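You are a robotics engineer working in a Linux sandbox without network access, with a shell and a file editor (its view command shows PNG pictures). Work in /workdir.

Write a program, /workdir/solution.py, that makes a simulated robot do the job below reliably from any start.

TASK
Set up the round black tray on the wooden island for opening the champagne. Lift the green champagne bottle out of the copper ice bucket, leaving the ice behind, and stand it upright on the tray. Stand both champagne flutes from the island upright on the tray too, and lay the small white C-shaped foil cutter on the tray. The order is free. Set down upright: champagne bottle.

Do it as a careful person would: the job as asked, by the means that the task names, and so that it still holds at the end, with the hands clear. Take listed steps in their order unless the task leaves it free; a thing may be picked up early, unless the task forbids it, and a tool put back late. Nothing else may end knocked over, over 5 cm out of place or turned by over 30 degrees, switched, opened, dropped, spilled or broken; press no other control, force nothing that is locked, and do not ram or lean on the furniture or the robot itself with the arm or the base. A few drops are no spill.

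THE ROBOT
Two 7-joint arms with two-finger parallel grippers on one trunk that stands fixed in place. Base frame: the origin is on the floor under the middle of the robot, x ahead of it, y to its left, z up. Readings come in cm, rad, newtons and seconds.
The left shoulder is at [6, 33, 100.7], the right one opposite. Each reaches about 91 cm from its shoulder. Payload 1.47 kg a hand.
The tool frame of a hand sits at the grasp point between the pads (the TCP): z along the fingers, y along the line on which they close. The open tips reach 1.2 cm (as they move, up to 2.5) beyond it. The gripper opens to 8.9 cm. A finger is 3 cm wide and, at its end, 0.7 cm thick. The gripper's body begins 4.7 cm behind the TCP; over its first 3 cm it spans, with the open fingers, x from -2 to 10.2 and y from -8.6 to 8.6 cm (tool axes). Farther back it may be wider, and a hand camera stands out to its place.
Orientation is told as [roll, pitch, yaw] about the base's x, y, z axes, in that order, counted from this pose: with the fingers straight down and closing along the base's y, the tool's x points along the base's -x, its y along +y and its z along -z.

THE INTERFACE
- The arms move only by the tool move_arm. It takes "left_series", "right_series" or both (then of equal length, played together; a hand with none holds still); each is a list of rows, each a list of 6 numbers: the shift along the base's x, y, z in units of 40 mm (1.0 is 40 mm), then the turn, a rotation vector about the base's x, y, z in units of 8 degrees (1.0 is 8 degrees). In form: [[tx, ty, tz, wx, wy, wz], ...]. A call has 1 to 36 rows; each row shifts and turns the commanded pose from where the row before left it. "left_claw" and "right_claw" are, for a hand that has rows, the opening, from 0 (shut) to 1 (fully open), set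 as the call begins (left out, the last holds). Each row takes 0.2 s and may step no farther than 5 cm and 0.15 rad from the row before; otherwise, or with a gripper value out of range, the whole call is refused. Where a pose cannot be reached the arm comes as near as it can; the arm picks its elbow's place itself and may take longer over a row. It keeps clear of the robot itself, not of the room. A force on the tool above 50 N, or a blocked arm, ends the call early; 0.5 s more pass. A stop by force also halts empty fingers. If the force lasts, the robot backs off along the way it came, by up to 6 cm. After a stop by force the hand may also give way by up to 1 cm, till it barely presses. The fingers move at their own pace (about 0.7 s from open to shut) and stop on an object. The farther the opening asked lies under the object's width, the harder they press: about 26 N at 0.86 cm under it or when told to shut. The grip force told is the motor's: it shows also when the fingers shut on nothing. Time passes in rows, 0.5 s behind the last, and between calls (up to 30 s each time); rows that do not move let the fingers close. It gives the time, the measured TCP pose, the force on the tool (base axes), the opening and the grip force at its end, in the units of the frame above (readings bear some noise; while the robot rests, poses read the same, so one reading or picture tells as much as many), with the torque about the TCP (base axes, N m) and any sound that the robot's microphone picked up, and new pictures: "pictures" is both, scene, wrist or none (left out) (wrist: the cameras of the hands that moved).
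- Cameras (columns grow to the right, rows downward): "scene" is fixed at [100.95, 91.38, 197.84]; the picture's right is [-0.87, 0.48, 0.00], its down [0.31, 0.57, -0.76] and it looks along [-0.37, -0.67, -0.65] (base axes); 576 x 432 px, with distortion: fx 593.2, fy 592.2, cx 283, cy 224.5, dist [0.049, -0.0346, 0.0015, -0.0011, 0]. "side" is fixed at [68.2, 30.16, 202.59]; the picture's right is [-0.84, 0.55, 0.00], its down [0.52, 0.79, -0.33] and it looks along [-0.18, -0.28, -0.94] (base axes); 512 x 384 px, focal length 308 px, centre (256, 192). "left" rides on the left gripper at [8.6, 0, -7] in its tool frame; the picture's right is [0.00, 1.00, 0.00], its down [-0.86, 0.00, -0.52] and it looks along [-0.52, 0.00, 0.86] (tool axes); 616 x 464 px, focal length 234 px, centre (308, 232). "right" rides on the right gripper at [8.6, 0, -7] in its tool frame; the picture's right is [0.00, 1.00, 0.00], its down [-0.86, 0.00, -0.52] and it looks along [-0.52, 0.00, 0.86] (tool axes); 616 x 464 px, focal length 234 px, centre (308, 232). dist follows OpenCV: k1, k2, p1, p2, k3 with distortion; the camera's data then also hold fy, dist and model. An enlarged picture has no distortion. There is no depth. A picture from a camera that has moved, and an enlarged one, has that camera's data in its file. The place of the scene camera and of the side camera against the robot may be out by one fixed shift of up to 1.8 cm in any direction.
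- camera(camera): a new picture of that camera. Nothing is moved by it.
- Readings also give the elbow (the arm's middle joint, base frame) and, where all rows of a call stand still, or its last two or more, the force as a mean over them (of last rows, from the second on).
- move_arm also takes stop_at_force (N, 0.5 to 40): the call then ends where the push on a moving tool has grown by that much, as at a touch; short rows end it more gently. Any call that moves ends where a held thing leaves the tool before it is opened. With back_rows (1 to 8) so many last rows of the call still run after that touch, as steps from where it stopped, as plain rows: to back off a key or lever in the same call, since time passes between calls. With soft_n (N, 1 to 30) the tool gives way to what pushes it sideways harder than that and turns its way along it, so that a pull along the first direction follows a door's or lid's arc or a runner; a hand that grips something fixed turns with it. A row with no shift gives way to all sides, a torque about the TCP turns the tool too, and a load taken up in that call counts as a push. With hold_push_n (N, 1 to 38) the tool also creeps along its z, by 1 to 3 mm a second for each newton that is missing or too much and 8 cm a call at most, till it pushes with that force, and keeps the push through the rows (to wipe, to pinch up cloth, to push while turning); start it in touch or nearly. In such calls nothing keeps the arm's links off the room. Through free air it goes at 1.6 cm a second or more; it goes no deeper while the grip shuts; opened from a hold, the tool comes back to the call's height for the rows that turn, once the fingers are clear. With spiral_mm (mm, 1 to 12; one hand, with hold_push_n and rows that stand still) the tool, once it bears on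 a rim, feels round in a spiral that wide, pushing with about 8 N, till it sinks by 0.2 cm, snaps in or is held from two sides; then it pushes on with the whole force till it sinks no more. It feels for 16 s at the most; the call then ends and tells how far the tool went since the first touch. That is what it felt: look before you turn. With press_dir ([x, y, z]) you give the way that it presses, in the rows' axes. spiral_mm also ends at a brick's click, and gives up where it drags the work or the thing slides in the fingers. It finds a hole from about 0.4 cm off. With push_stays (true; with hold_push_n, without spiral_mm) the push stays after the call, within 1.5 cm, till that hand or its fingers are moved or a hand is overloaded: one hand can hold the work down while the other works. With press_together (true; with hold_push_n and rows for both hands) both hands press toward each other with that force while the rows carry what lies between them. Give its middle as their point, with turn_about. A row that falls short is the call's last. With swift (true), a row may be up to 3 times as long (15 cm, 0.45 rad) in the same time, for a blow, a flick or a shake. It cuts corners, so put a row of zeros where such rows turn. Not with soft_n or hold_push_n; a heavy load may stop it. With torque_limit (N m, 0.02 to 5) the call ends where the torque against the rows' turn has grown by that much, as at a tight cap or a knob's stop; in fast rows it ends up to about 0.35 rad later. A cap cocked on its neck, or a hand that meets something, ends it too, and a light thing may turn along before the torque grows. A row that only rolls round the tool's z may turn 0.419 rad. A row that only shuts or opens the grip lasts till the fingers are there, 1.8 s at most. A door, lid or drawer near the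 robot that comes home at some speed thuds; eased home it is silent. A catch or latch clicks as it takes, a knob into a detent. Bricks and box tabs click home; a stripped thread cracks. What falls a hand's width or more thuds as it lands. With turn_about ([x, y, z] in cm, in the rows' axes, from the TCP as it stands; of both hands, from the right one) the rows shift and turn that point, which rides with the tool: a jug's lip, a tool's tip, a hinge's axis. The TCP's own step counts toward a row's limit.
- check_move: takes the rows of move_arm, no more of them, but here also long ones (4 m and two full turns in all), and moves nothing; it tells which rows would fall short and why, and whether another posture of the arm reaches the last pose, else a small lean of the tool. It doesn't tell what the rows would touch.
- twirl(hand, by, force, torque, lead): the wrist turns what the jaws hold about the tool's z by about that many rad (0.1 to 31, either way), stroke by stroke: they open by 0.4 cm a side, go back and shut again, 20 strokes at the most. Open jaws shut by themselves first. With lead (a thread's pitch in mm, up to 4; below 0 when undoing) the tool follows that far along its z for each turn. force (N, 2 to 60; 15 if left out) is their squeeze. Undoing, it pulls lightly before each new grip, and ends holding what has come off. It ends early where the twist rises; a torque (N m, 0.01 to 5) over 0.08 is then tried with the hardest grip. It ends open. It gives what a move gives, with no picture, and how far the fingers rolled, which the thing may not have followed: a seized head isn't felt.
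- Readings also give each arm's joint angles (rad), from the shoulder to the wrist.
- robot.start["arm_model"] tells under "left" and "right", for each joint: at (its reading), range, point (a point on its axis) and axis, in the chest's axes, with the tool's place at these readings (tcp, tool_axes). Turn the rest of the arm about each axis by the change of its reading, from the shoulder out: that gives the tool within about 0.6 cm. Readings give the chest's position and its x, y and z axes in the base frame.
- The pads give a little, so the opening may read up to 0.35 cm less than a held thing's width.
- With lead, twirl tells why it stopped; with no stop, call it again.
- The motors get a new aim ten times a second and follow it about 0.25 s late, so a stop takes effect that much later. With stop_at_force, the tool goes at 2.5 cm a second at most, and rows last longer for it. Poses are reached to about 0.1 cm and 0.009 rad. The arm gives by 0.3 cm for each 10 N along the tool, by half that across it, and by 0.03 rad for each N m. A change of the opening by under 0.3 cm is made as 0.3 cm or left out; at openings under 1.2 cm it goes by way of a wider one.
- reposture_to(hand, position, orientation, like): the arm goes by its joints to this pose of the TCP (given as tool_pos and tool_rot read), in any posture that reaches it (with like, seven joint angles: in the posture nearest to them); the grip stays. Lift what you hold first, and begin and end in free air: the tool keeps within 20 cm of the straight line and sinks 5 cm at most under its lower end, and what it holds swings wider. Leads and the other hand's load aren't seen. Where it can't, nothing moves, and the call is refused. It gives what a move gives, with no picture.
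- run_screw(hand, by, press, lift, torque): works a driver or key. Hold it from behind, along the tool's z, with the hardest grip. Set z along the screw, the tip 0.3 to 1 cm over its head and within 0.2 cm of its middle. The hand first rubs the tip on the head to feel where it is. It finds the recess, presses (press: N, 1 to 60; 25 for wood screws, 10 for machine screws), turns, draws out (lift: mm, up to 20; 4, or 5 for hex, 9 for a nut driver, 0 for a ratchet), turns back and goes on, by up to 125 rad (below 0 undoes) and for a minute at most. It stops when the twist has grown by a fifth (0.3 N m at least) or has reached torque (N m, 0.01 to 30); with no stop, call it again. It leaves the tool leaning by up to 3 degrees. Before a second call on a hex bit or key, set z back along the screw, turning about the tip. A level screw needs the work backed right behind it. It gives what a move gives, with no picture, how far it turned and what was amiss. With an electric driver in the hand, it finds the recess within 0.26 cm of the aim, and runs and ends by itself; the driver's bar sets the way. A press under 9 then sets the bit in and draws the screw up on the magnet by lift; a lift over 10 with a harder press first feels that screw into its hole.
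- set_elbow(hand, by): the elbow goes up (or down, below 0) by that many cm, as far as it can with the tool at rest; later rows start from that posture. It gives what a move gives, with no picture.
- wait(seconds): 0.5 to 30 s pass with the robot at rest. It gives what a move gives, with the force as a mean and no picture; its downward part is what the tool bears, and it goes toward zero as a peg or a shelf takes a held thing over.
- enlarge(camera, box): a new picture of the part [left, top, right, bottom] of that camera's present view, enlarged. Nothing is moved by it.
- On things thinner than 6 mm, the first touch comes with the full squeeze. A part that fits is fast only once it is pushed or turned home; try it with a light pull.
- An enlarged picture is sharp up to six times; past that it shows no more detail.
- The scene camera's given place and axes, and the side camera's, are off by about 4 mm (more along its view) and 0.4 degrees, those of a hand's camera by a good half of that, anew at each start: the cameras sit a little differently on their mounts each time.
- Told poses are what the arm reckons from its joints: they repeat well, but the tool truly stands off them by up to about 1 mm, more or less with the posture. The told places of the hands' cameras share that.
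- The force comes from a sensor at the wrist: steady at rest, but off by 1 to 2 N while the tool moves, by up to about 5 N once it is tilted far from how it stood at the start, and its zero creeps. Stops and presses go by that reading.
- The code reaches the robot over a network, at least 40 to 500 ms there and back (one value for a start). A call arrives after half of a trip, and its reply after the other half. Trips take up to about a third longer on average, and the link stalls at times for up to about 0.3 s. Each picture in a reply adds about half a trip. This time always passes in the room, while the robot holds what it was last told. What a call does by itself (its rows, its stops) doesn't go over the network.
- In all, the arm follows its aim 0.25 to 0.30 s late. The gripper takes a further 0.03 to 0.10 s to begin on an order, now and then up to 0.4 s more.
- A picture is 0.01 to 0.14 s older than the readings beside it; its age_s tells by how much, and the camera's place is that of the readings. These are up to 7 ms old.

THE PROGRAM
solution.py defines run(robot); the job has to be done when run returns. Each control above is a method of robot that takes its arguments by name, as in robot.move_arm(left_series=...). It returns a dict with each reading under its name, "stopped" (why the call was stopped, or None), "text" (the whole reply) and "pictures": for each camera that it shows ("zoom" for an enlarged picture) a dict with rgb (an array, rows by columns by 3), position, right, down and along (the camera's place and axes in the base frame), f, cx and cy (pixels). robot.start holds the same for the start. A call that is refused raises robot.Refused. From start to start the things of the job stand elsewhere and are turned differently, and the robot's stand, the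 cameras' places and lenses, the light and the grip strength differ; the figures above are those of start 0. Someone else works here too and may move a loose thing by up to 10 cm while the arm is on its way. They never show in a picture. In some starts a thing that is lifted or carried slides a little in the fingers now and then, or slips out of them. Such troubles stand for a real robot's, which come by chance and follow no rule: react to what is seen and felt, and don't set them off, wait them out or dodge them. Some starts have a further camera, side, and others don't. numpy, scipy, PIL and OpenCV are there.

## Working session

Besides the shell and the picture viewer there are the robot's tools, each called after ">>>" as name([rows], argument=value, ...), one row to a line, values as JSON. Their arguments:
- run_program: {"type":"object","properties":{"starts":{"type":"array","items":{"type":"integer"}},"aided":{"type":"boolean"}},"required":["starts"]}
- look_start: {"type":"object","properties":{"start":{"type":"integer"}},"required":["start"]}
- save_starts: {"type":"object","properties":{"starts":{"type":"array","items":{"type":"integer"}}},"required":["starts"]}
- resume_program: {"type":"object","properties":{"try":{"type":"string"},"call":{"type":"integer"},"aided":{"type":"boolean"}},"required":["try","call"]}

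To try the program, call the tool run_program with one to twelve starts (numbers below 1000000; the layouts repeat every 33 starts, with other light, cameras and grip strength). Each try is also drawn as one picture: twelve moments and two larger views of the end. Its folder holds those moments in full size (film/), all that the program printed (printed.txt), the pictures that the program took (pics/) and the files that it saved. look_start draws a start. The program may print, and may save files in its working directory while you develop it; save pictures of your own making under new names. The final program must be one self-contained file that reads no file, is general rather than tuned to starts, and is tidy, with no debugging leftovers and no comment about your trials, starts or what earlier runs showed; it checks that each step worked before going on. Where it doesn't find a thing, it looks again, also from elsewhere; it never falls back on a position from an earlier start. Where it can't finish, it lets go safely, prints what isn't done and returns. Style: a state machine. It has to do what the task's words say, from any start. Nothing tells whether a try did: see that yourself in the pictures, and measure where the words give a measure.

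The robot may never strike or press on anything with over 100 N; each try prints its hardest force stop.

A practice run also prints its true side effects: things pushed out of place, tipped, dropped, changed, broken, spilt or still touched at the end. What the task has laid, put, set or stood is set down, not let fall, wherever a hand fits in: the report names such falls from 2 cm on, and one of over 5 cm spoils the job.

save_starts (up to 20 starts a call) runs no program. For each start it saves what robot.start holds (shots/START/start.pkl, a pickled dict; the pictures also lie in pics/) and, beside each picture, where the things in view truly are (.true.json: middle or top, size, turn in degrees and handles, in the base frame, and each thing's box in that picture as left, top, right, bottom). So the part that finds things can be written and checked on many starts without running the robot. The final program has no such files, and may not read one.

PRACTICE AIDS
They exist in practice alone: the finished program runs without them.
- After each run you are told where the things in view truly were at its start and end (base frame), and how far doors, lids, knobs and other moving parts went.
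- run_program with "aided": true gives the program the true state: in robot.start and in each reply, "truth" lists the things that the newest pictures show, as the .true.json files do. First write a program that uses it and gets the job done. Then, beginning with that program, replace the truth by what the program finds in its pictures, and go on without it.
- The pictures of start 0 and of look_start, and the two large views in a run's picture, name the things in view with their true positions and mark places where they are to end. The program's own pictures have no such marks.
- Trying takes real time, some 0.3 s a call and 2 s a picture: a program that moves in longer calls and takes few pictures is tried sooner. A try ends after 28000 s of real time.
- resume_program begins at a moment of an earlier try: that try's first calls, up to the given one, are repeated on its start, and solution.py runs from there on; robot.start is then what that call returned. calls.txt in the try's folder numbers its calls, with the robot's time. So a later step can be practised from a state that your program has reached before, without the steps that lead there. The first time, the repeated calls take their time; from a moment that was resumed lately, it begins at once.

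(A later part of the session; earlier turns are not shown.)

```bash
cd /workdir && awk '/STATE bottle approach/,/STATE bottle choose/' runs/014_start15/debug.txt | grep -vE "pic |FIT" | cut -c1-330 | head -50; cat /tmp/fake_b.txt
```

```text
STATE bottle approach
  PLAN bottle [ 42.2  -54.14 122.3   -0.53   0.  ] twist 0.00 cost 9.5
  ROUTE hazard 0.4 strain 25.2 agility 0.101 q [-0.54 -1.18 -0.26  2.81 -1.18 -0.11  0.94] [ 33.33 -17.28 140.96  -1.16   0.1   46.72 -20.4  149.71  -0.14   0.2   35.29 -50.1  126.3   -0.53   0.  ]
    t=26.8 r p=[35.93, -24.63, 139.19] F=[-0.3, -0.6, -0.2] gap=8.87 g=0.1 q=[ 0.09 -0.89  0.33  2.   -0.58  1.16  0.85] el=[-14. -33. 123.] 
    t=29.7 r p=[34.1, -19.37, 140.54] F=[0.1, -0.3, -0.2] gap=8.87 g=0.1 q=[-0.43 -0.82  0.85  1.72 -0.73  1.53  1.17] el=[-10. -22. 123.] 
    t=32.4 r p=[37.72, -18.33, 143.8] F=[0.0, -0.2, -0.5] gap=8.87 g=0.0 q=[-0.44 -0.74  0.84  1.66 -0.77  1.39  1.14] el=[ -8. -22. 125.] 
    t=35.2 r p=[45.22, -19.99, 148.7] F=[0.0, 0.0, -0.2] gap=8.87 g=0.2 q=[-0.04 -0.6   0.37  1.72 -0.65  0.85  0.8 ] el=[ -7. -31. 128.] 
    t=38.1 r p=[43.46, -28.85, 143.13] F=[0.0, 0.0, -0.3] gap=8.87 g=0.0 q=[ 0.04 -0.84  0.13  2.12 -0.67  0.59  0.74] el=[-12. -33. 124.] 
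    t=41.0 r p=[39.34, -39.5, 134.64] F=[0.1, -0.3, -0.2] gap=8.87 g=0.0 q=[-0.13 -1.13 -0.04  2.54 -0.85  0.33  0.8 ] el=[-18. -30. 118.] 
    t=44.0 r p=[35.33, -50.05, 126.28] F=[0.1, -0.1, 0.0] gap=8.87 g=0.1 q=[-0.53 -1.18 -0.25  2.82 -1.11 -0.11  0.89] el=[-16. -21. 116.] 
STATE bottle close_in
  NOTE bottle close_in | bottle [ 42.   -54.01  97.1    0.  ] err [-0.1  -0.01  0.1  -0.    0.  ]
    t=47.1 r p=[37.23, -51.21, 125.29] F=[0.2, -0.4, -0.5] gap=8.87 g=0.0 q=[-0.76 -1.03 -0.13  2.81 -1.04 -0.35  0.89] el=[-11. -18. 120.] 
  NOTE bottle close_in | bottle [ 42.18 -54.14  96.97   0.  ] err [ 0.08 -0.14 -0.03 -0.    0.  ]
    t=49.5 r p=[39.36, -52.58, 124.01] F=[0.1, 0.0, -0.2] gap=8.87 g=0.2 q=[-0.93 -0.9   0.01  2.82 -0.88 -0.52  0.82] el=[ -6. -17. 123.] 
  NOTE bottle close_in | bottle [ 42.07 -54.08  97.02   0.  ] err [-0.03 -0.08  0.02 -0.    0.  ]
    t=51.7 r p=[42.04, -54.06, 122.42] F=[0.4, -0.3, -0.3] gap=8.87 g=0.1 q=[-1.08 -0.77  0.19  2.8  -0.7  -0.66  0.74] el=[ -1. -18. 125.] 
STATE bottle grasp
    t=53.6 r p=[42.04, -54.02, 122.45] F=[0.1, -0.2, -0.3] gap=3.55 g=27.9 q=[-1.08 -0.77  0.19  2.8  -0.7  -0.66  0.74] el=[ -1. -18. 125.] 
    t=55.1 r p=[42.04, -54.02, 122.46] F=[0.3, -0.4, -0.3] gap=3.8 g=0.0 q=[-1.08 -0.77  0.19  2.8  -0.7  -0.66  0.74] el=[ -1. -18. 125.] 
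    t=58.2 r p=[42.06, -54.07, 123.54] F=[0.1, -0.3, -2.1] gap=3.8 g=0.1 q=[-1.05 -0.77  0.16  2.77 -0.73 -0.62  0.76] el=[ -2. -18. 125.] ["stopped in row 11 (right hand): the force on the tool changed by as much as was asked; the commanded pose now lies on the row's line, as far along as "]
    t=59.9 r p=[42.05, -54.06, 123.53] F=[-0.4, -0.1, -0.5] gap=3.4 g=28.2 q=[-1.05 -0.77  0.16  2.77 -0.73 -0.62  0.76] el=[ -2. -18. 125.] 
STATE bottle lift
    t=62.7 r p=[42.1, -54.06, 125.51] F=[0.3, -0.2, -13.1] gap=3.4 g=28.1 q=[-0.97 -0.78  0.09  2.72 -0.8  -0.53  0.8 ] el=[ -3. -19. 125.] 
    t=67.0 r p=[42.09, -54.06, 140.66] F=[0.6, -0.4, -13.1] gap=3.4 g=27.9 q=[-0.26 -0.8  -0.26  2.27 -0.93  0.1   0.74] el=[-11. -30. 125.] 
  HANGS bottle True slide 0.00 err [ 0.09 -0.06  0.06 -0.    0.  ]
STATE bottle carry
  SPOT [ 48.92 -23.72 115.44  -0.24   0.  ] twist -0.45 [-4.98 -8.47]
  ROUTE hazard 0.3 strain 0.1 agility 0.193 q [-0.29 -0.77  0.36  2.18 -0.84  0.27  1.07] [ 44.61 -41.66 140.66  -0.48  -0.    47.39 -30.2  140.66  -0.31  -0.    48.92 -23.72 140.66  -0.24   0.  ]
    t=70.9 r p=[43.6, -46.44, 140.51] F=[-0.1, -0.1, -13.3] gap=3.4 g=28.4 q=[-0.34 -0.85 -0.05  2.31 -0.91  0.17  0.86] el=[-12. -27. 124.] 
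  HANGS bottle True slide 0.00 err [ 0.    0.06  0.01 -0.    0.  ]
    t=73.7 r p=[45.25, -38.88, 140.53] F=[-0.2, -0.4, -12.9] gap=3.4 g=28.0 q=[-0.34 -0.87  0.11  2.3  -0.87  0.23  0.94] el=[-12. -26. 124.] 
  HANGS bottle True slide 0.00 err [-0.05 -0.08 -0.07 -0.    0.  ]
    t=77.2 r p=[47.18, -31.13, 140.47] F=[0.0, -0.1, -12.7] gap=3.4 g=28.1 q=[-0.27 -0.83  0.21  2.26 -0.85  0.24  0.99] el=[-11. -27. 124.] 
  HANGS bottle True slide 0.00 err [ 0.08 -0.03 -0.03 -0.    0.  ]
    t=79.9 r p=[48.92, -23.77, 140.59] F=[-0.2, -0.5, -13.2] gap=3.4 g=28.2 q=[-0.31 -0.78  0.37  2.18 -0.83  0.27  1.07] el=[-10. -26. 125.] 
  HANGS bottle True slide 0.00 err [ 0.02 -0.07 -0.11 -0.    0.  ]
STATE bottle set_down
    t=84.8 r p=[48.79, -23.8, 119.68] F=[0.3, 0.1, -13.3] gap=3.4 g=27.7 q=[-0.89 -1.25  0.74  2.7  -0.94 -0.36  1.64] el=[ -8. -10. 114.] ['heard: pop']
    t=90.1 r p=[48.85, -23.69, 115.0] F=[0.7, 0.6, -8.4] gap=3.4 g=27.8 q=[-0.9  -1.32  0.94  2.84 -0.5  -0.42  1.39] el=[ -8.  -9. 111.] ["stopped in row 20 (right hand): the force on the tool changed by as much as was asked; the commanded pose now lies on the row's line, as far along as "]
    t=91.6 r p=[48.82, -23.7, 115.0] F=[1.2, 1.1, -4.1] gap=3.4 g=28.0 q=[-0.9  -1.32  0.94  2.85 -0.5  -0.42  1.39] el=[ -8.  -9. 111.] 
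    t=93.0 r p=[48.86, -23.64, 114.99] F=[2.1, 0.8, 3.0] gap=3.4 g=27.7 q=[-0.91 -1.33  0.93  2.84 -0.54 -0.43  1.42] el=[ -8.  -9. 111.] 
STATE bottle release
    t=96.4 r p=[49.01, -23.75, 114.73] F=[0.4, -0.4, -0.5] gap=3.88 g=0.0 q=[-0.92 -1.33  0.94  2.84 -0.53 -0.44  1.42] el=[ -8.  -8. 111.] 
    t=98.3 r p=[48.93, -23.73, 113.51] F=[-0.2, 0.5, -0.4] gap=3.88 g=0.9 q=[-0.92 -1.34  1.    2.87 -0.44 -0.46  1.38] el=[ -8.  -8. 110.] 
    t=100.2 r p=[48.93, -23.74, 113.53] F=[0.1, -0.1, -0.3] gap=8.87 g=0.1 q=[-0.92 -1.34  1.    2.87 -0.44 -0.46  1.38] el=[ -7.  -8. 110.] 
    t=102.5 r p=[41.18, -21.89, 117.53] F=[0.5, 0.1, -0.2] gap=8.87 g=0.1 q=[-0.39 -1.42  0.71  2.94 -0.55 -0.02  1.25] el=[-19. -19. 109.] 
  NOTE bottle release | bottle [ 48.93 -23.59  88.6    0.29] err [ 0.03 -0.09  0.2  -0.    0.  ]
STATE bottle choose
21/1 sp 10 miss  0.0 carryl J3  0.6 carryl J5  0.8 carryl lim 0.9 room  0.8 releal load 1.6 shelf  8.5 surver span 62.3 rows 590 rep 0 [] 
32/1 sp  9 miss  0.0 set_dr J3  1.5 relear J5  0.4 approl lim 0.4 room  1.1 set_dl load 3.2 shelf  7.8 surver span 58.5 rows 607 rep 0 [] 
 4/3 sp 10 miss  0.0 survel J3  1.5 relear J5  1.0 closel lim 0.8 room  1.2 releal load 1.7 shelf 12.1 surver span 58.7 rows 559 rep 0 [] 
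        miss J3 J5 lim room load shelf span troubles rep spacing
median [ 0.02  1.5   0.63  0.75  2.97  4.19 12.12 61.13  0.    0.   12.39]
min [ 0.02  0.59  0.27  0.16  0.81  1.61  3.9  58.41  0.    0.    7.21]
max [ 0.03  1.88  2.29  0.94  3.23  4.2  28.08 64.61  0.    1.   12.39]
with troubles 0 of 99 repostures 7.0
```

```bash
cd /workdir && awk '/STATE bottle release/,/STATE cutter approach/' runs/014_start13/debug.txt | grep -vE "pic |FIT|PLAN" | cut -c1-260 | head -24
```

```text
STATE bottle release
    t=86.3 r p=[73.03, -4.81, 114.86] F=[0.3, -0.5, -1.7] gap=3.84 g=0.1 q=[ 1.5   0.99 -1.47  1.82  0.06 -0.21  0.94] el=[ 13.  -9. 116.] 
    t=89.0 r p=[73.11, -4.76, 113.48] F=[0.9, 1.5, 1.1] gap=3.88 g=0.3 q=[ 1.5   1.02 -1.46  1.83  0.07 -0.23  0.94] el=[ 13.  -8. 115.] 
    t=90.8 r p=[73.12, -4.79, 113.46] F=[0.8, 0.9, 0.5] gap=8.84 g=0.0 q=[ 1.5   1.02 -1.46  1.83  0.07 -0.23  0.94] el=[ 13.  -8. 115.] 
    t=94.0 r p=[65.13, -4.24, 117.44] F=[0.9, 0.8, 0.5] gap=8.84 g=0.1 q=[ 1.84  0.96 -1.66  2.06  0.09 -0.18  0.88] el=[  5.  -9. 118.] 
  NOTE bottle release | bottle [72.98 -4.66 88.3  -0.03] err [ 0.58 -0.06 -0.1  -0.    0.  ]
STATE bottle choose
  ROUTE hazard 0.6 strain 11.1 agility 0.076 q [ 2.69  0.93 -2.98  1.97  0.49  1.18 -0.36] [ 63.35  -3.92 121.15  -0.05   0.4   66.78 -26.04 121.15  -0.18   0.81  37.83 -29.82 138.     0.1    0.6 ]
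    t=101.0 r p=[37.89, -29.97, 138.04] F=[0.8, 0.7, 0.2] gap=8.84 g=0.1 q=[ 2.57  0.94 -2.96  1.96  0.58  1.22 -0.43] el=[-11. -21. 122.] 
Trouble in choose: it found no way there; nothing moved
STATE bottle recover
STATE bottle choose
  ROUTE hazard 0.0 strain 17.0 agility 0.135 q [ 2.54  0.94 -2.95  1.96  0.61  1.23 -0.44] [ 54.59 -14.66 138.83  -0.18   0.69  55.8  -21.37 142.53  -0.17   0.67  37.83 -29.82 138.     0.1    0.6 ]
    t=106.3 r p=[37.85, -29.86, 137.91] F=[1.0, 0.8, 0.3] gap=8.87 g=0.0 q=[ 2.52  0.95 -2.95  1.96  0.63  1.24 -0.46] el=[-10. -20. 122.] 
  UNWOUND right [ 0.06 -0.89  0.01  1.99  0.03  1.07 -0.03] [ 37.9  -29.84 137.99   0.1    0.6 ]
STATE flute approach
  ROUTE hazard 1.3 strain 4.4 agility 0.287 q [ 0.02 -0.85 -0.08  2.66 -0.19  0.21  0.14] [ 34.65  28.8  131.59   1.25   0.45  46.69  30.18 128.55   0.41   0.76  47.98  34.93 119.39   0.05   0.45]
    t=115.2 l p=[35.71, 27.64, 135.48] F=[-0.4, 0.4, 0.1] gap=8.87 g=0.0 q=[-0.09 -0.99  0.28  2.08 -0.26  1.12  0.55] el=[-15.  30. 121.] 
    t=118.2 l p=[35.05, 28.33, 133.03] F=[-0.7, 0.3, -0.3] gap=8.87 g=0.0 q=[-0.48 -0.99  0.6   1.99 -0.36  1.35  0.94] el=[-12.  20. 120.] 
    t=121.2 l p=[37.86, 29.22, 130.75] F=[-0.6, 0.5, 0.0] gap=8.87 g=0.0 q=[-0.59 -0.91  0.67  1.95 -0.34  1.37  1.02] el=[ -9.  19. 122.] 
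    t=124.2 l p=[45.57, 29.99, 128.82] F=[-0.3, -0.1, 0.1] gap=8.87 g=0.0 q=[-0.29 -0.71  0.38  2.03 -0.21  1.06  0.62] el=[ -8.  27. 126.] 
    t=127.4 l p=[47.9, 34.98, 119.42] F=[-0.3, 0.0, 0.0] gap=8.87 g=0.1 q=[ 0.01 -0.86 -0.07  2.66 -0.19  0.21  0.14] el=[-13.  34. 124.] 
STATE flute close_in
  NOTE flute close_in | flute [53.33 35.2  88.65  0.  ] err [-0.47  0.1   0.65  0.    0.  ]
```

```bash
cd /workdir && grep -l -i "pop" runs/*/debug.txt runs/*/printed.txt 2>/dev/null; grep -h -i "heard" runs/*/debug.txt runs/*/printed.txt | grep -o "heard: [a-z ,]*" | sort | uniq -c; ls runs; cat dev/exp2.py | head -70
```

```text
runs/009_start1/debug.txt
runs/009_start16/debug.txt
runs/009_start7/debug.txt
runs/014_start15/debug.txt
runs/014_start15/printed.txt
      2 heard: pop
      2 heard: pop, thud, thud
      4 heard: thud
003_start0
004_start0
005_start0
006_start0
007_start12
007_start23
008_start11
008_start23
008_start4
009_start1
009_start10
009_start13
009_start16
009_start2
009_start27
009_start28
009_start3
009_start30
009_start31
009_start5
009_start7
010_start23
011_start7
012_start0
012_start23
012_start3
013_start1
013_start10
013_start11
013_start12
013_start13
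013_start2
013_start4
013_start5
013_start6
013_start7
013_start8
013_start9
014_start13
014_start15
014_start20
014_start22
014_start30
014_start8
import sys; sys.path.insert(0,'/workdir/dev')
from base import *
def run(robot):
    h=H(robot); h.show=lambda *a:None
    P,Q=h.pose('right'); az=np.arctan2(Q[1,2],Q[0,2])
    def bottle():
        h.keep(robot.camera(camera='right')); return h.find('champagne bottle')[0]
    def say(w,look=True):
        r=h.r; ex=[l[:40] for l in r['text'].split('\n') if l.startswith(('heard','stopped'))]
        s=f"{w} t={r['clock']} z={r['right_tool_pos'][2]} gap={r['right_finger_gap']} g={r['right_gripper_force']} F={r['right_ft_force']} {ex or ''}"
        h.tag=w
        if look:
            b=bottle(); s+=' h=%.2f tilt=%d'%(r['right_tool_pos'][2]-b['centre'][2]+15,b['tilt'])
        print(s)
    b=bottle(); c=np.array(b['centre']); z0=b['foot_top_z'][0]
    R=toolR(az,0.0); P=np.r_[c[:2],z0+25.8]-0.0*R[:,2]
    h.go('right',P,R,step=1.5)
    h.grip('right',0); say('shut',False); g=h.r['right_finger_gap']
    h.grip('right',(g+0.3)/8.9); say('loose',False)
    h.go('right',P+[0,0,1.5],R,step=0.15,stop_at_force=3); say('hood')
    h.grip('right',0); say('shut',False)
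    for k in range(6):
        h.go('right',h.pose('right')[0]+[0,0,1.0 if k<4 else 5.0],R,step=0.5); say('lift')
    h.go('right',np.r_[P[:2],z0+28.5],R,step=1.5); say('lower')
    h.go('right',np.r_[P[:2],z0+25],R,step=0.3,stop_at_force=8); say('touch')
    h.go('right',h.pose('right')[0]-[0,0,0.4],R,step=0.3); say('press',False)
    h.grip('right',(h.r['right_finger_gap']+0.5)/8.9); say('loose',False)
    h.go('right',h.pose('right')[0]-[0,0,0.8],R,step=0.3); say('sink')
    h.grip('right',1); say('open')
    h.save()
```

View /workdir/runs/014_start15/film.png

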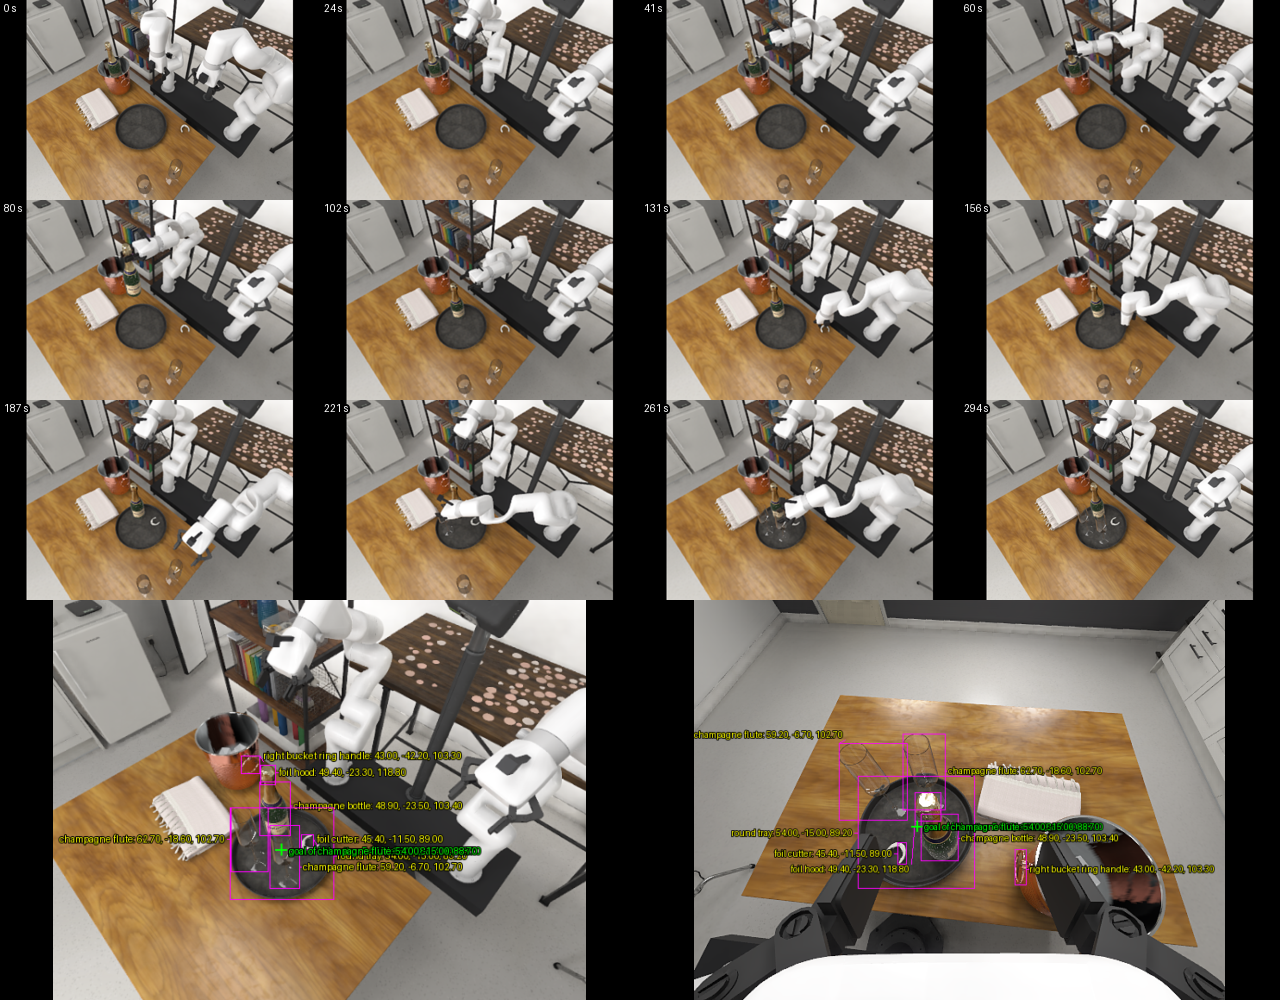

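```bash
cd /workdir && for r in 009_start1 009_start16 009_start7; do echo == $r; grep -n -B3 -A1 "pop" runs/$r/debug.txt | cut -c1-210; done; echo; cat runs/011_start7/printed.txt | cut -c1-150; cat runs/010_start23/printed.txt | cut -c1-150 | head -20
```

```text
== 009_start1
24-  [bottle down] t=44.5 r p=[66.52, -9.68, 115.3] F=[-1.2, -0.7, -4.0] T=[0.02, -0.04, 0.09] gap=3.31 g=19.7 q=[ 1.07  0.07 -0.75  1.81 -2.7   0.1   2.76] 
25-  [bottle down] t=45.9 r p=[66.49, -9.69, 115.3] F=[-1.7, -0.7, 2.8] T=[0.01, -0.06, 0.06] gap=3.31 g=19.1 q=[ 1.07  0.07 -0.74  1.81 -2.7   0.11  2.76] 
26-  [bottle down] t=48.9 r p=[66.44, -9.67, 115.46] F=[-1.1, 1.2, 1.5] T=[0.01, 0.07, 0.02] gap=8.87 g=0.0 q=[ 1.07  0.07 -0.74  1.81 -2.69  0.11  2.75] 
27:  [bottle placed] t=51.3 r p=[57.84, -12.26, 116.96] F=[-2.1, -1.7, 0.1] T=[0.05, -0.03, 0.21] gap=8.87 g=0.0 q=[ 0.96 -0.33 -0.58  2.19 -2.31  0.24  2.18] ['heard: pop']
28-MOVED bottle placed bottle [66.81 -9.58 88.4 ] [59.6 -7.  88.4] tilt 0
== 009_start16
12-  [bottle standoff] t=19.8 r p=[46.37, -35.43, 126.2] F=[-0.1, 0.5, -0.4] T=[-0.04, -0.05, -0.07] gap=8.89 g=0.0 q=[ 0.79 -1.1  -0.45  2.49 -1.45  0.8   1.1 ] ['the right forearm leant on something, up to 34
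13-  [bottle around] t=23.0 r p=[52.8, -37.75, 123.8] F=[-0.4, 0.5, -0.2] T=[-0.03, -0.04, -0.08] gap=8.89 g=0.1 q=[ 0.8  -0.92 -0.68  2.41 -1.71  0.54  1.26] ['the right forearm leant on something, up to 34 N'
14-  [bottle grip] t=25.1 r p=[52.79, -37.76, 123.81] F=[-0.3, 0.3, -0.3] T=[-0.02, -0.06, -0.05] gap=2.27 g=0.1 q=[ 0.8  -0.92 -0.68  2.41 -1.71  0.54  1.26] ['stops so far: 2']
15:  [bottle lift] t=28.9 r p=[56.85, -38.91, 139.32] F=[-0.7, 0.7, -0.8] T=[-0.05, -0.12, -0.08] gap=2.27 g=0.0 q=[ 1.03 -0.75 -0.71  1.94 -1.33  0.63  0.85] ['heard: pop, thud, thud', 'stops so far: 2']
16-  INHAND bottle lift [  0.75   0.01 -17.02] tilt 0
== 009_start7
12-  [bottle standoff] t=18.2 r p=[43.12, -36.43, 124.25] F=[-1.6, 0.3, -0.2] T=[-0.01, -0.12, 0.04] gap=8.88 g=0.0 q=[ 0.71 -1.22 -0.36  2.64 -1.53  0.88  1.23] 
13-  [bottle around] t=20.4 r p=[51.82, -38.91, 122.39] F=[-1.8, 0.8, -0.5] T=[-0.04, -0.17, -0.02] gap=8.88 g=0.0 q=[ 0.81 -0.96 -0.63  2.48 -1.83  0.73  1.42] 
14-  [bottle grip] t=22.4 r p=[51.79, -38.94, 122.42] F=[-2.0, 0.8, -0.3] T=[-0.03, -0.18, -0.02] gap=3.48 g=27.7 q=[ 0.81 -0.96 -0.63  2.48 -1.83  0.73  1.42] 
15:  [bottle lift] t=26.8 r p=[51.77, -38.86, 139.36] F=[-2.0, 0.3, -13.1] T=[-0.13, -0.08, 0.05] gap=3.48 g=27.7 q=[ 0.93 -0.83 -0.5   2.03 -1.41  0.88  1.  ] ['heard: pop, thud, thud']
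16-  INHAND bottle lift [ 0.53  0.46 -5.36] tilt 3

shut t=23.8 z=122.85 gap=3.41 g=28.2 F=[-2.4, 0.4, -0.3] 
loose t=24.8 z=122.85 gap=3.67 g=0.1 F=[-2.0, 0.4, -0.3] 
hood t=27.7 z=123.63 gap=3.67 g=0.2 F=[-2.6, 0.5, -2.0] ['stopped in row 11 (right hand): the forc'] h=26.63 tilt=0
shut t=29.3 z=123.63 gap=3.29 g=28.2 F=[-2.8, 0.1, -0.3] 
lift t=30.7 z=124.29 gap=3.29 g=27.6 F=[-2.5, 0.8, -13.9]  h=26.49 tilt=0
lift t=32.9 z=125.66 gap=3.29 g=27.6 F=[-1.3, 0.5, -13.1]  h=26.66 tilt=0
lift t=34.3 z=126.63 gap=3.29 g=27.8 F=[-1.8, 0.8, -12.8]  h=26.63 tilt=1
lift t=35.7 z=127.6 gap=3.29 g=28.0 F=[-1.8, 0.6, -13.3]  h=26.70 tilt=0
lift t=39.5 z=132.6 gap=3.29 g=28.3 F=[-1.9, 0.4, -13.2]  h=26.70 tilt=0
lift t=43.2 z=137.68 gap=3.29 g=28.2 F=[-1.5, 0.6, -13.1]  h=26.68 tilt=0
lower t=46.6 z=125.52 gap=3.29 g=27.8 F=[-2.2, 0.5, -13.1]  h=26.72 tilt=0
touch t=50.0 z=123.68 gap=3.29 g=27.6 F=[-1.5, 0.6, -8.6] ['stopped in row 13 (right hand): the forc'] h=26.68 tilt=0
press t=51.6 z=123.67 gap=3.29 g=27.7 F=[-1.6, 1.7, 1.0] 
loose t=53.7 z=123.66 gap=3.77 g=0.0 F=[-1.5, -0.1, -2.7] 
sink t=55.9 z=122.39 gap=3.77 g=0.0 F=[-2.2, 0.5, -0.1]  h=25.39 tilt=0
open t=57.5 z=122.37 gap=8.83 g=0.0 F=[-2.0, 0.4, -0.4]  h=25.37 tilt=0
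26 3.47 19.8 [0.1, -0.4, 0.4] | lift .8: rose 0.0 3.32 [0.9, -0.7, -9.8]
25 3.53 20.1 [0.8, -0.5, 0.7] | lift .8: rose 0.0 3.47 [0.7, -0.6, -11.1]
24 3.63 19.9 [1.2, 0.6, 0.5] | lift .8: rose 0.0 3.6 [0.7, -0.4, -11.2]
23 3.81 19.6 [0.6, 0.0, 0.4] | lift .8: rose 0.0 3.75 [0.5, -0.6, -11.0]
22 4.25 20.0 [0.5, -0.5, 0.3] | lift .8: rose 0.0 3.84 [0.2, -0.3, -6.0]
21.2 5.24 20.2 [1.3, -0.3, 0.4] | lift .8: rose 0.0 4.84 [1.2, -0.4, -4.7]
```

```bash
cd /workdir && grep -n "" runs/014_start15/calls.txt | sed -n '34,52p' | tr '\n' ';'; ls runs/014_start15 runs/014_start15/film | head -30; for r in runs/012_* runs/013_* runs/014_*; do echo -n "$r: "; awk '/STATE bottle grasp/,/STATE bottle release/' $r/debug.txt | grep "t=" | sed -E 's/.*p=\[[^,]*, [^,]*, ([0-9.]*)\] F=\[[^,]*, [^,]*, ([-0-9.]*)\] gap=([0-9.]*) g=([0-9.]*).*/\1,\2,\3,\4/' | awk -F, '{a[NR]=$0; if(NR==3||NR==4||NR==5) printf "%s | ", $0} END{print " ... " a[NR-2], a[NR-1], a[NR]}'; done
```

```text
34:34 58.2 s move_arm;35:35 59.9 s move_arm;36:36 62.7 s move_arm;37:37 67.0 s move_arm;38:38 67.3 s camera;39:39 67.9 s camera;40:40 70.9 s move_arm;41:41 71.2 s camera;42:42 73.7 s move_arm;43:43 74.0 s camera;44:44 77.2 s move_arm;45:45 77.6 s camera;46:46 79.9 s move_arm;47:47 80.2 s camera;48:48 80.8 s camera;49:49 84.8 s move_arm;50:50 90.1 s move_arm;51:51 91.6 s move_arm;52:52 93.0 s move_arm;runs/014_start15:
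calls.txt
debug.txt
film
film.png
log.pkl
pics
printed.txt
solution.py

runs/014_start15/film:
00_0s.png
01_24s.png
02_41s.png
03_60s.png
04_80s.png
05_102s.png
06_131s.png
07_156s.png
08_187s.png
09_221s.png
10_261s.png
11_294s.png
runs/012_start0: 123.67,-1.7,3.84,0.1 | 123.66,0.0,3.4,25.8 | 125.69,-12.7,3.4,25.7 |  ... 115.04,-5.9,3.4,25.8 115.06,-3.4,3.4,26.0 115.07,1.0,3.4,26.2
runs/012_start23: 123.66,-2.0,3.81,0.2 | 123.64,0.0,3.44,20.2 | 125.62,-12.5,3.44,19.9 |  ... 115.14,-5.9,3.44,20.2 115.14,-2.9,3.44,19.7 115.14,3.4,3.44,20.0
runs/012_start3: 123.55,-1.0,3.78,0.0 | 123.55,0.5,3.35,27.2 | 125.22,-13.0,3.35,27.9 |  ... 115.0,-6.1,3.31,28.1 115.01,-3.7,3.31,28.2 114.99,2.7,3.31,27.9
runs/013_start1: 123.71,-2.5,3.8,0.1 | 123.66,0.1,3.4,20.3 | 125.4,-12.6,3.4,19.7 |  ... 115.08,-7.0,3.4,20.1 115.08,-3.6,3.4,20.3 115.1,3.1,3.4,19.9
runs/013_start10: 123.55,-5.5,3.8,0.0 | 123.51,-3.5,3.4,27.7 | 125.53,-15.9,3.4,27.7 |  ... 114.95,-9.1,3.4,27.7 114.94,-6.8,3.4,28.6 114.95,-0.4,3.4,28.2
runs/013_start11: 123.59,-2.2,3.8,0.1 | 123.57,0.1,3.41,27.6 | 125.62,-12.6,3.41,28.3 |  ... 115.02,-8.4,3.41,28.3 115.02,-3.6,3.41,27.9 115.01,3.0,3.41,28.0
runs/013_start12: 123.62,-1.8,3.75,0.1 | 123.62,0.3,3.36,28.0 | 125.59,-13.0,3.36,28.3 |  ... 115.11,-6.7,3.33,28.0 115.11,-4.1,3.33,27.6 115.11,2.4,3.33,27.6
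runs/013_start13: 123.65,-1.4,3.84,0.1 | 123.65,0.3,3.4,28.0 | 125.63,-12.5,3.4,28.0 |  ... 115.05,-6.5,3.4,27.9 115.04,-3.9,3.4,28.0 115.04,3.3,3.4,27.9
runs/013_start2: 123.7,-0.5,3.89,0.8 | 123.63,0.1,3.41,27.4 | 125.73,-10.9,3.41,28.1 |  ... 115.05,-4.3,3.41,28.0 115.05,-1.7,3.41,27.7 115.06,4.9,3.41,28.0
runs/013_start4: 123.62,-2.9,3.84,0.6 | 123.52,-1.4,3.4,27.8 | 125.75,-13.8,3.4,28.2 |  ... 114.96,-8.7,3.4,27.7 114.96,-5.1,3.4,27.8 114.98,1.5,3.4,28.2
runs/013_start5: 123.55,-2.2,3.75,0.1 | 123.51,-0.5,3.31,22.6 | 125.55,-13.1,3.31,22.8 |  ... 114.99,-6.6,3.31,22.9 115.0,-4.1,3.31,22.5 114.99,2.2,3.31,23.3
runs/013_start6: 123.56,-2.5,3.84,0.0 | 123.5,-0.4,3.4,23.7 | 125.56,-13.2,3.4,24.2 |  ... 114.92,-7.9,3.4,23.9 114.92,-4.4,3.4,23.9 114.92,1.9,3.4,24.0
runs/013_start7: 123.4,-1.7,3.77,0.0 | 123.41,-0.4,3.31,27.8 | 125.47,-13.1,3.31,27.5 |  ... 114.89,-8.2,3.31,28.0 114.89,-4.3,3.31,27.9 114.89,2.7,3.31,28.3
runs/013_start8: 123.43,-2.8,3.8,0.0 | 123.43,-0.6,3.4,27.5 | 125.45,-13.4,3.4,27.8 |  ... 115.01,-7.2,3.4,28.3 115.01,-4.6,3.4,27.7 115.0,2.0,3.4,27.8
runs/013_start9: 123.6,-2.1,3.71,0.1 | 123.61,-0.1,3.35,28.0 | 125.67,-13.0,3.35,27.7 |  ... 115.04,-6.5,3.31,27.7 115.04,-4.6,3.31,27.5 115.04,2.4,3.31,27.7
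runs/014_start13: 123.52,-1.2,3.84,0.0 | 123.5,0.3,3.4,27.7 | 125.6,-12.2,3.4,27.7 |  ... 114.86,-6.8,3.4,27.8 114.86,-3.8,3.4,27.6 114.86,2.5,3.4,27.8
runs/014_start15: 123.54,-2.1,3.8,0.1 | 123.53,-0.5,3.4,28.2 | 125.51,-13.1,3.4,28.1 |  ... 115.0,-8.4,3.4,27.8 115.0,-4.1,3.4,28.0 114.99,3.0,3.4,27.7
runs/014_start20: 123.66,-6.5,3.75,0.1 | 123.64,-4.6,3.32,27.9 | 125.65,-17.3,3.32,27.7 |  ... 115.08,-12.0,3.32,28.3 115.09,-8.0,3.32,27.9 115.09,-3.6,3.32,27.5
runs/014_start22: 123.67,-2.1,3.79,0.0 | 123.67,-0.1,3.41,25.7 | 125.72,-12.9,3.41,26.2 |  ... 115.08,-7.5,3.41,26.1 115.08,-4.3,3.41,26.3 115.08,0.9,3.41,25.8
runs/014_start30: 123.53,-1.7,3.84,0.0 | 123.53,0.3,3.43,27.7 | 125.62,-12.5,3.43,27.9 |  ... 115.21,-6.6,3.41,27.6 115.21,-4.0,3.41,27.3 115.21,3.0,3.41,28.3
runs/014_start8: 123.45,-2.8,3.8,0.0 | 123.44,-0.7,3.4,27.5 | 125.45,-13.6,3.4,27.9 |  ... 115.03,-7.8,3.4,28.5 115.03,-4.3,3.4,28.0 115.01,1.4,3.4,28.0
```

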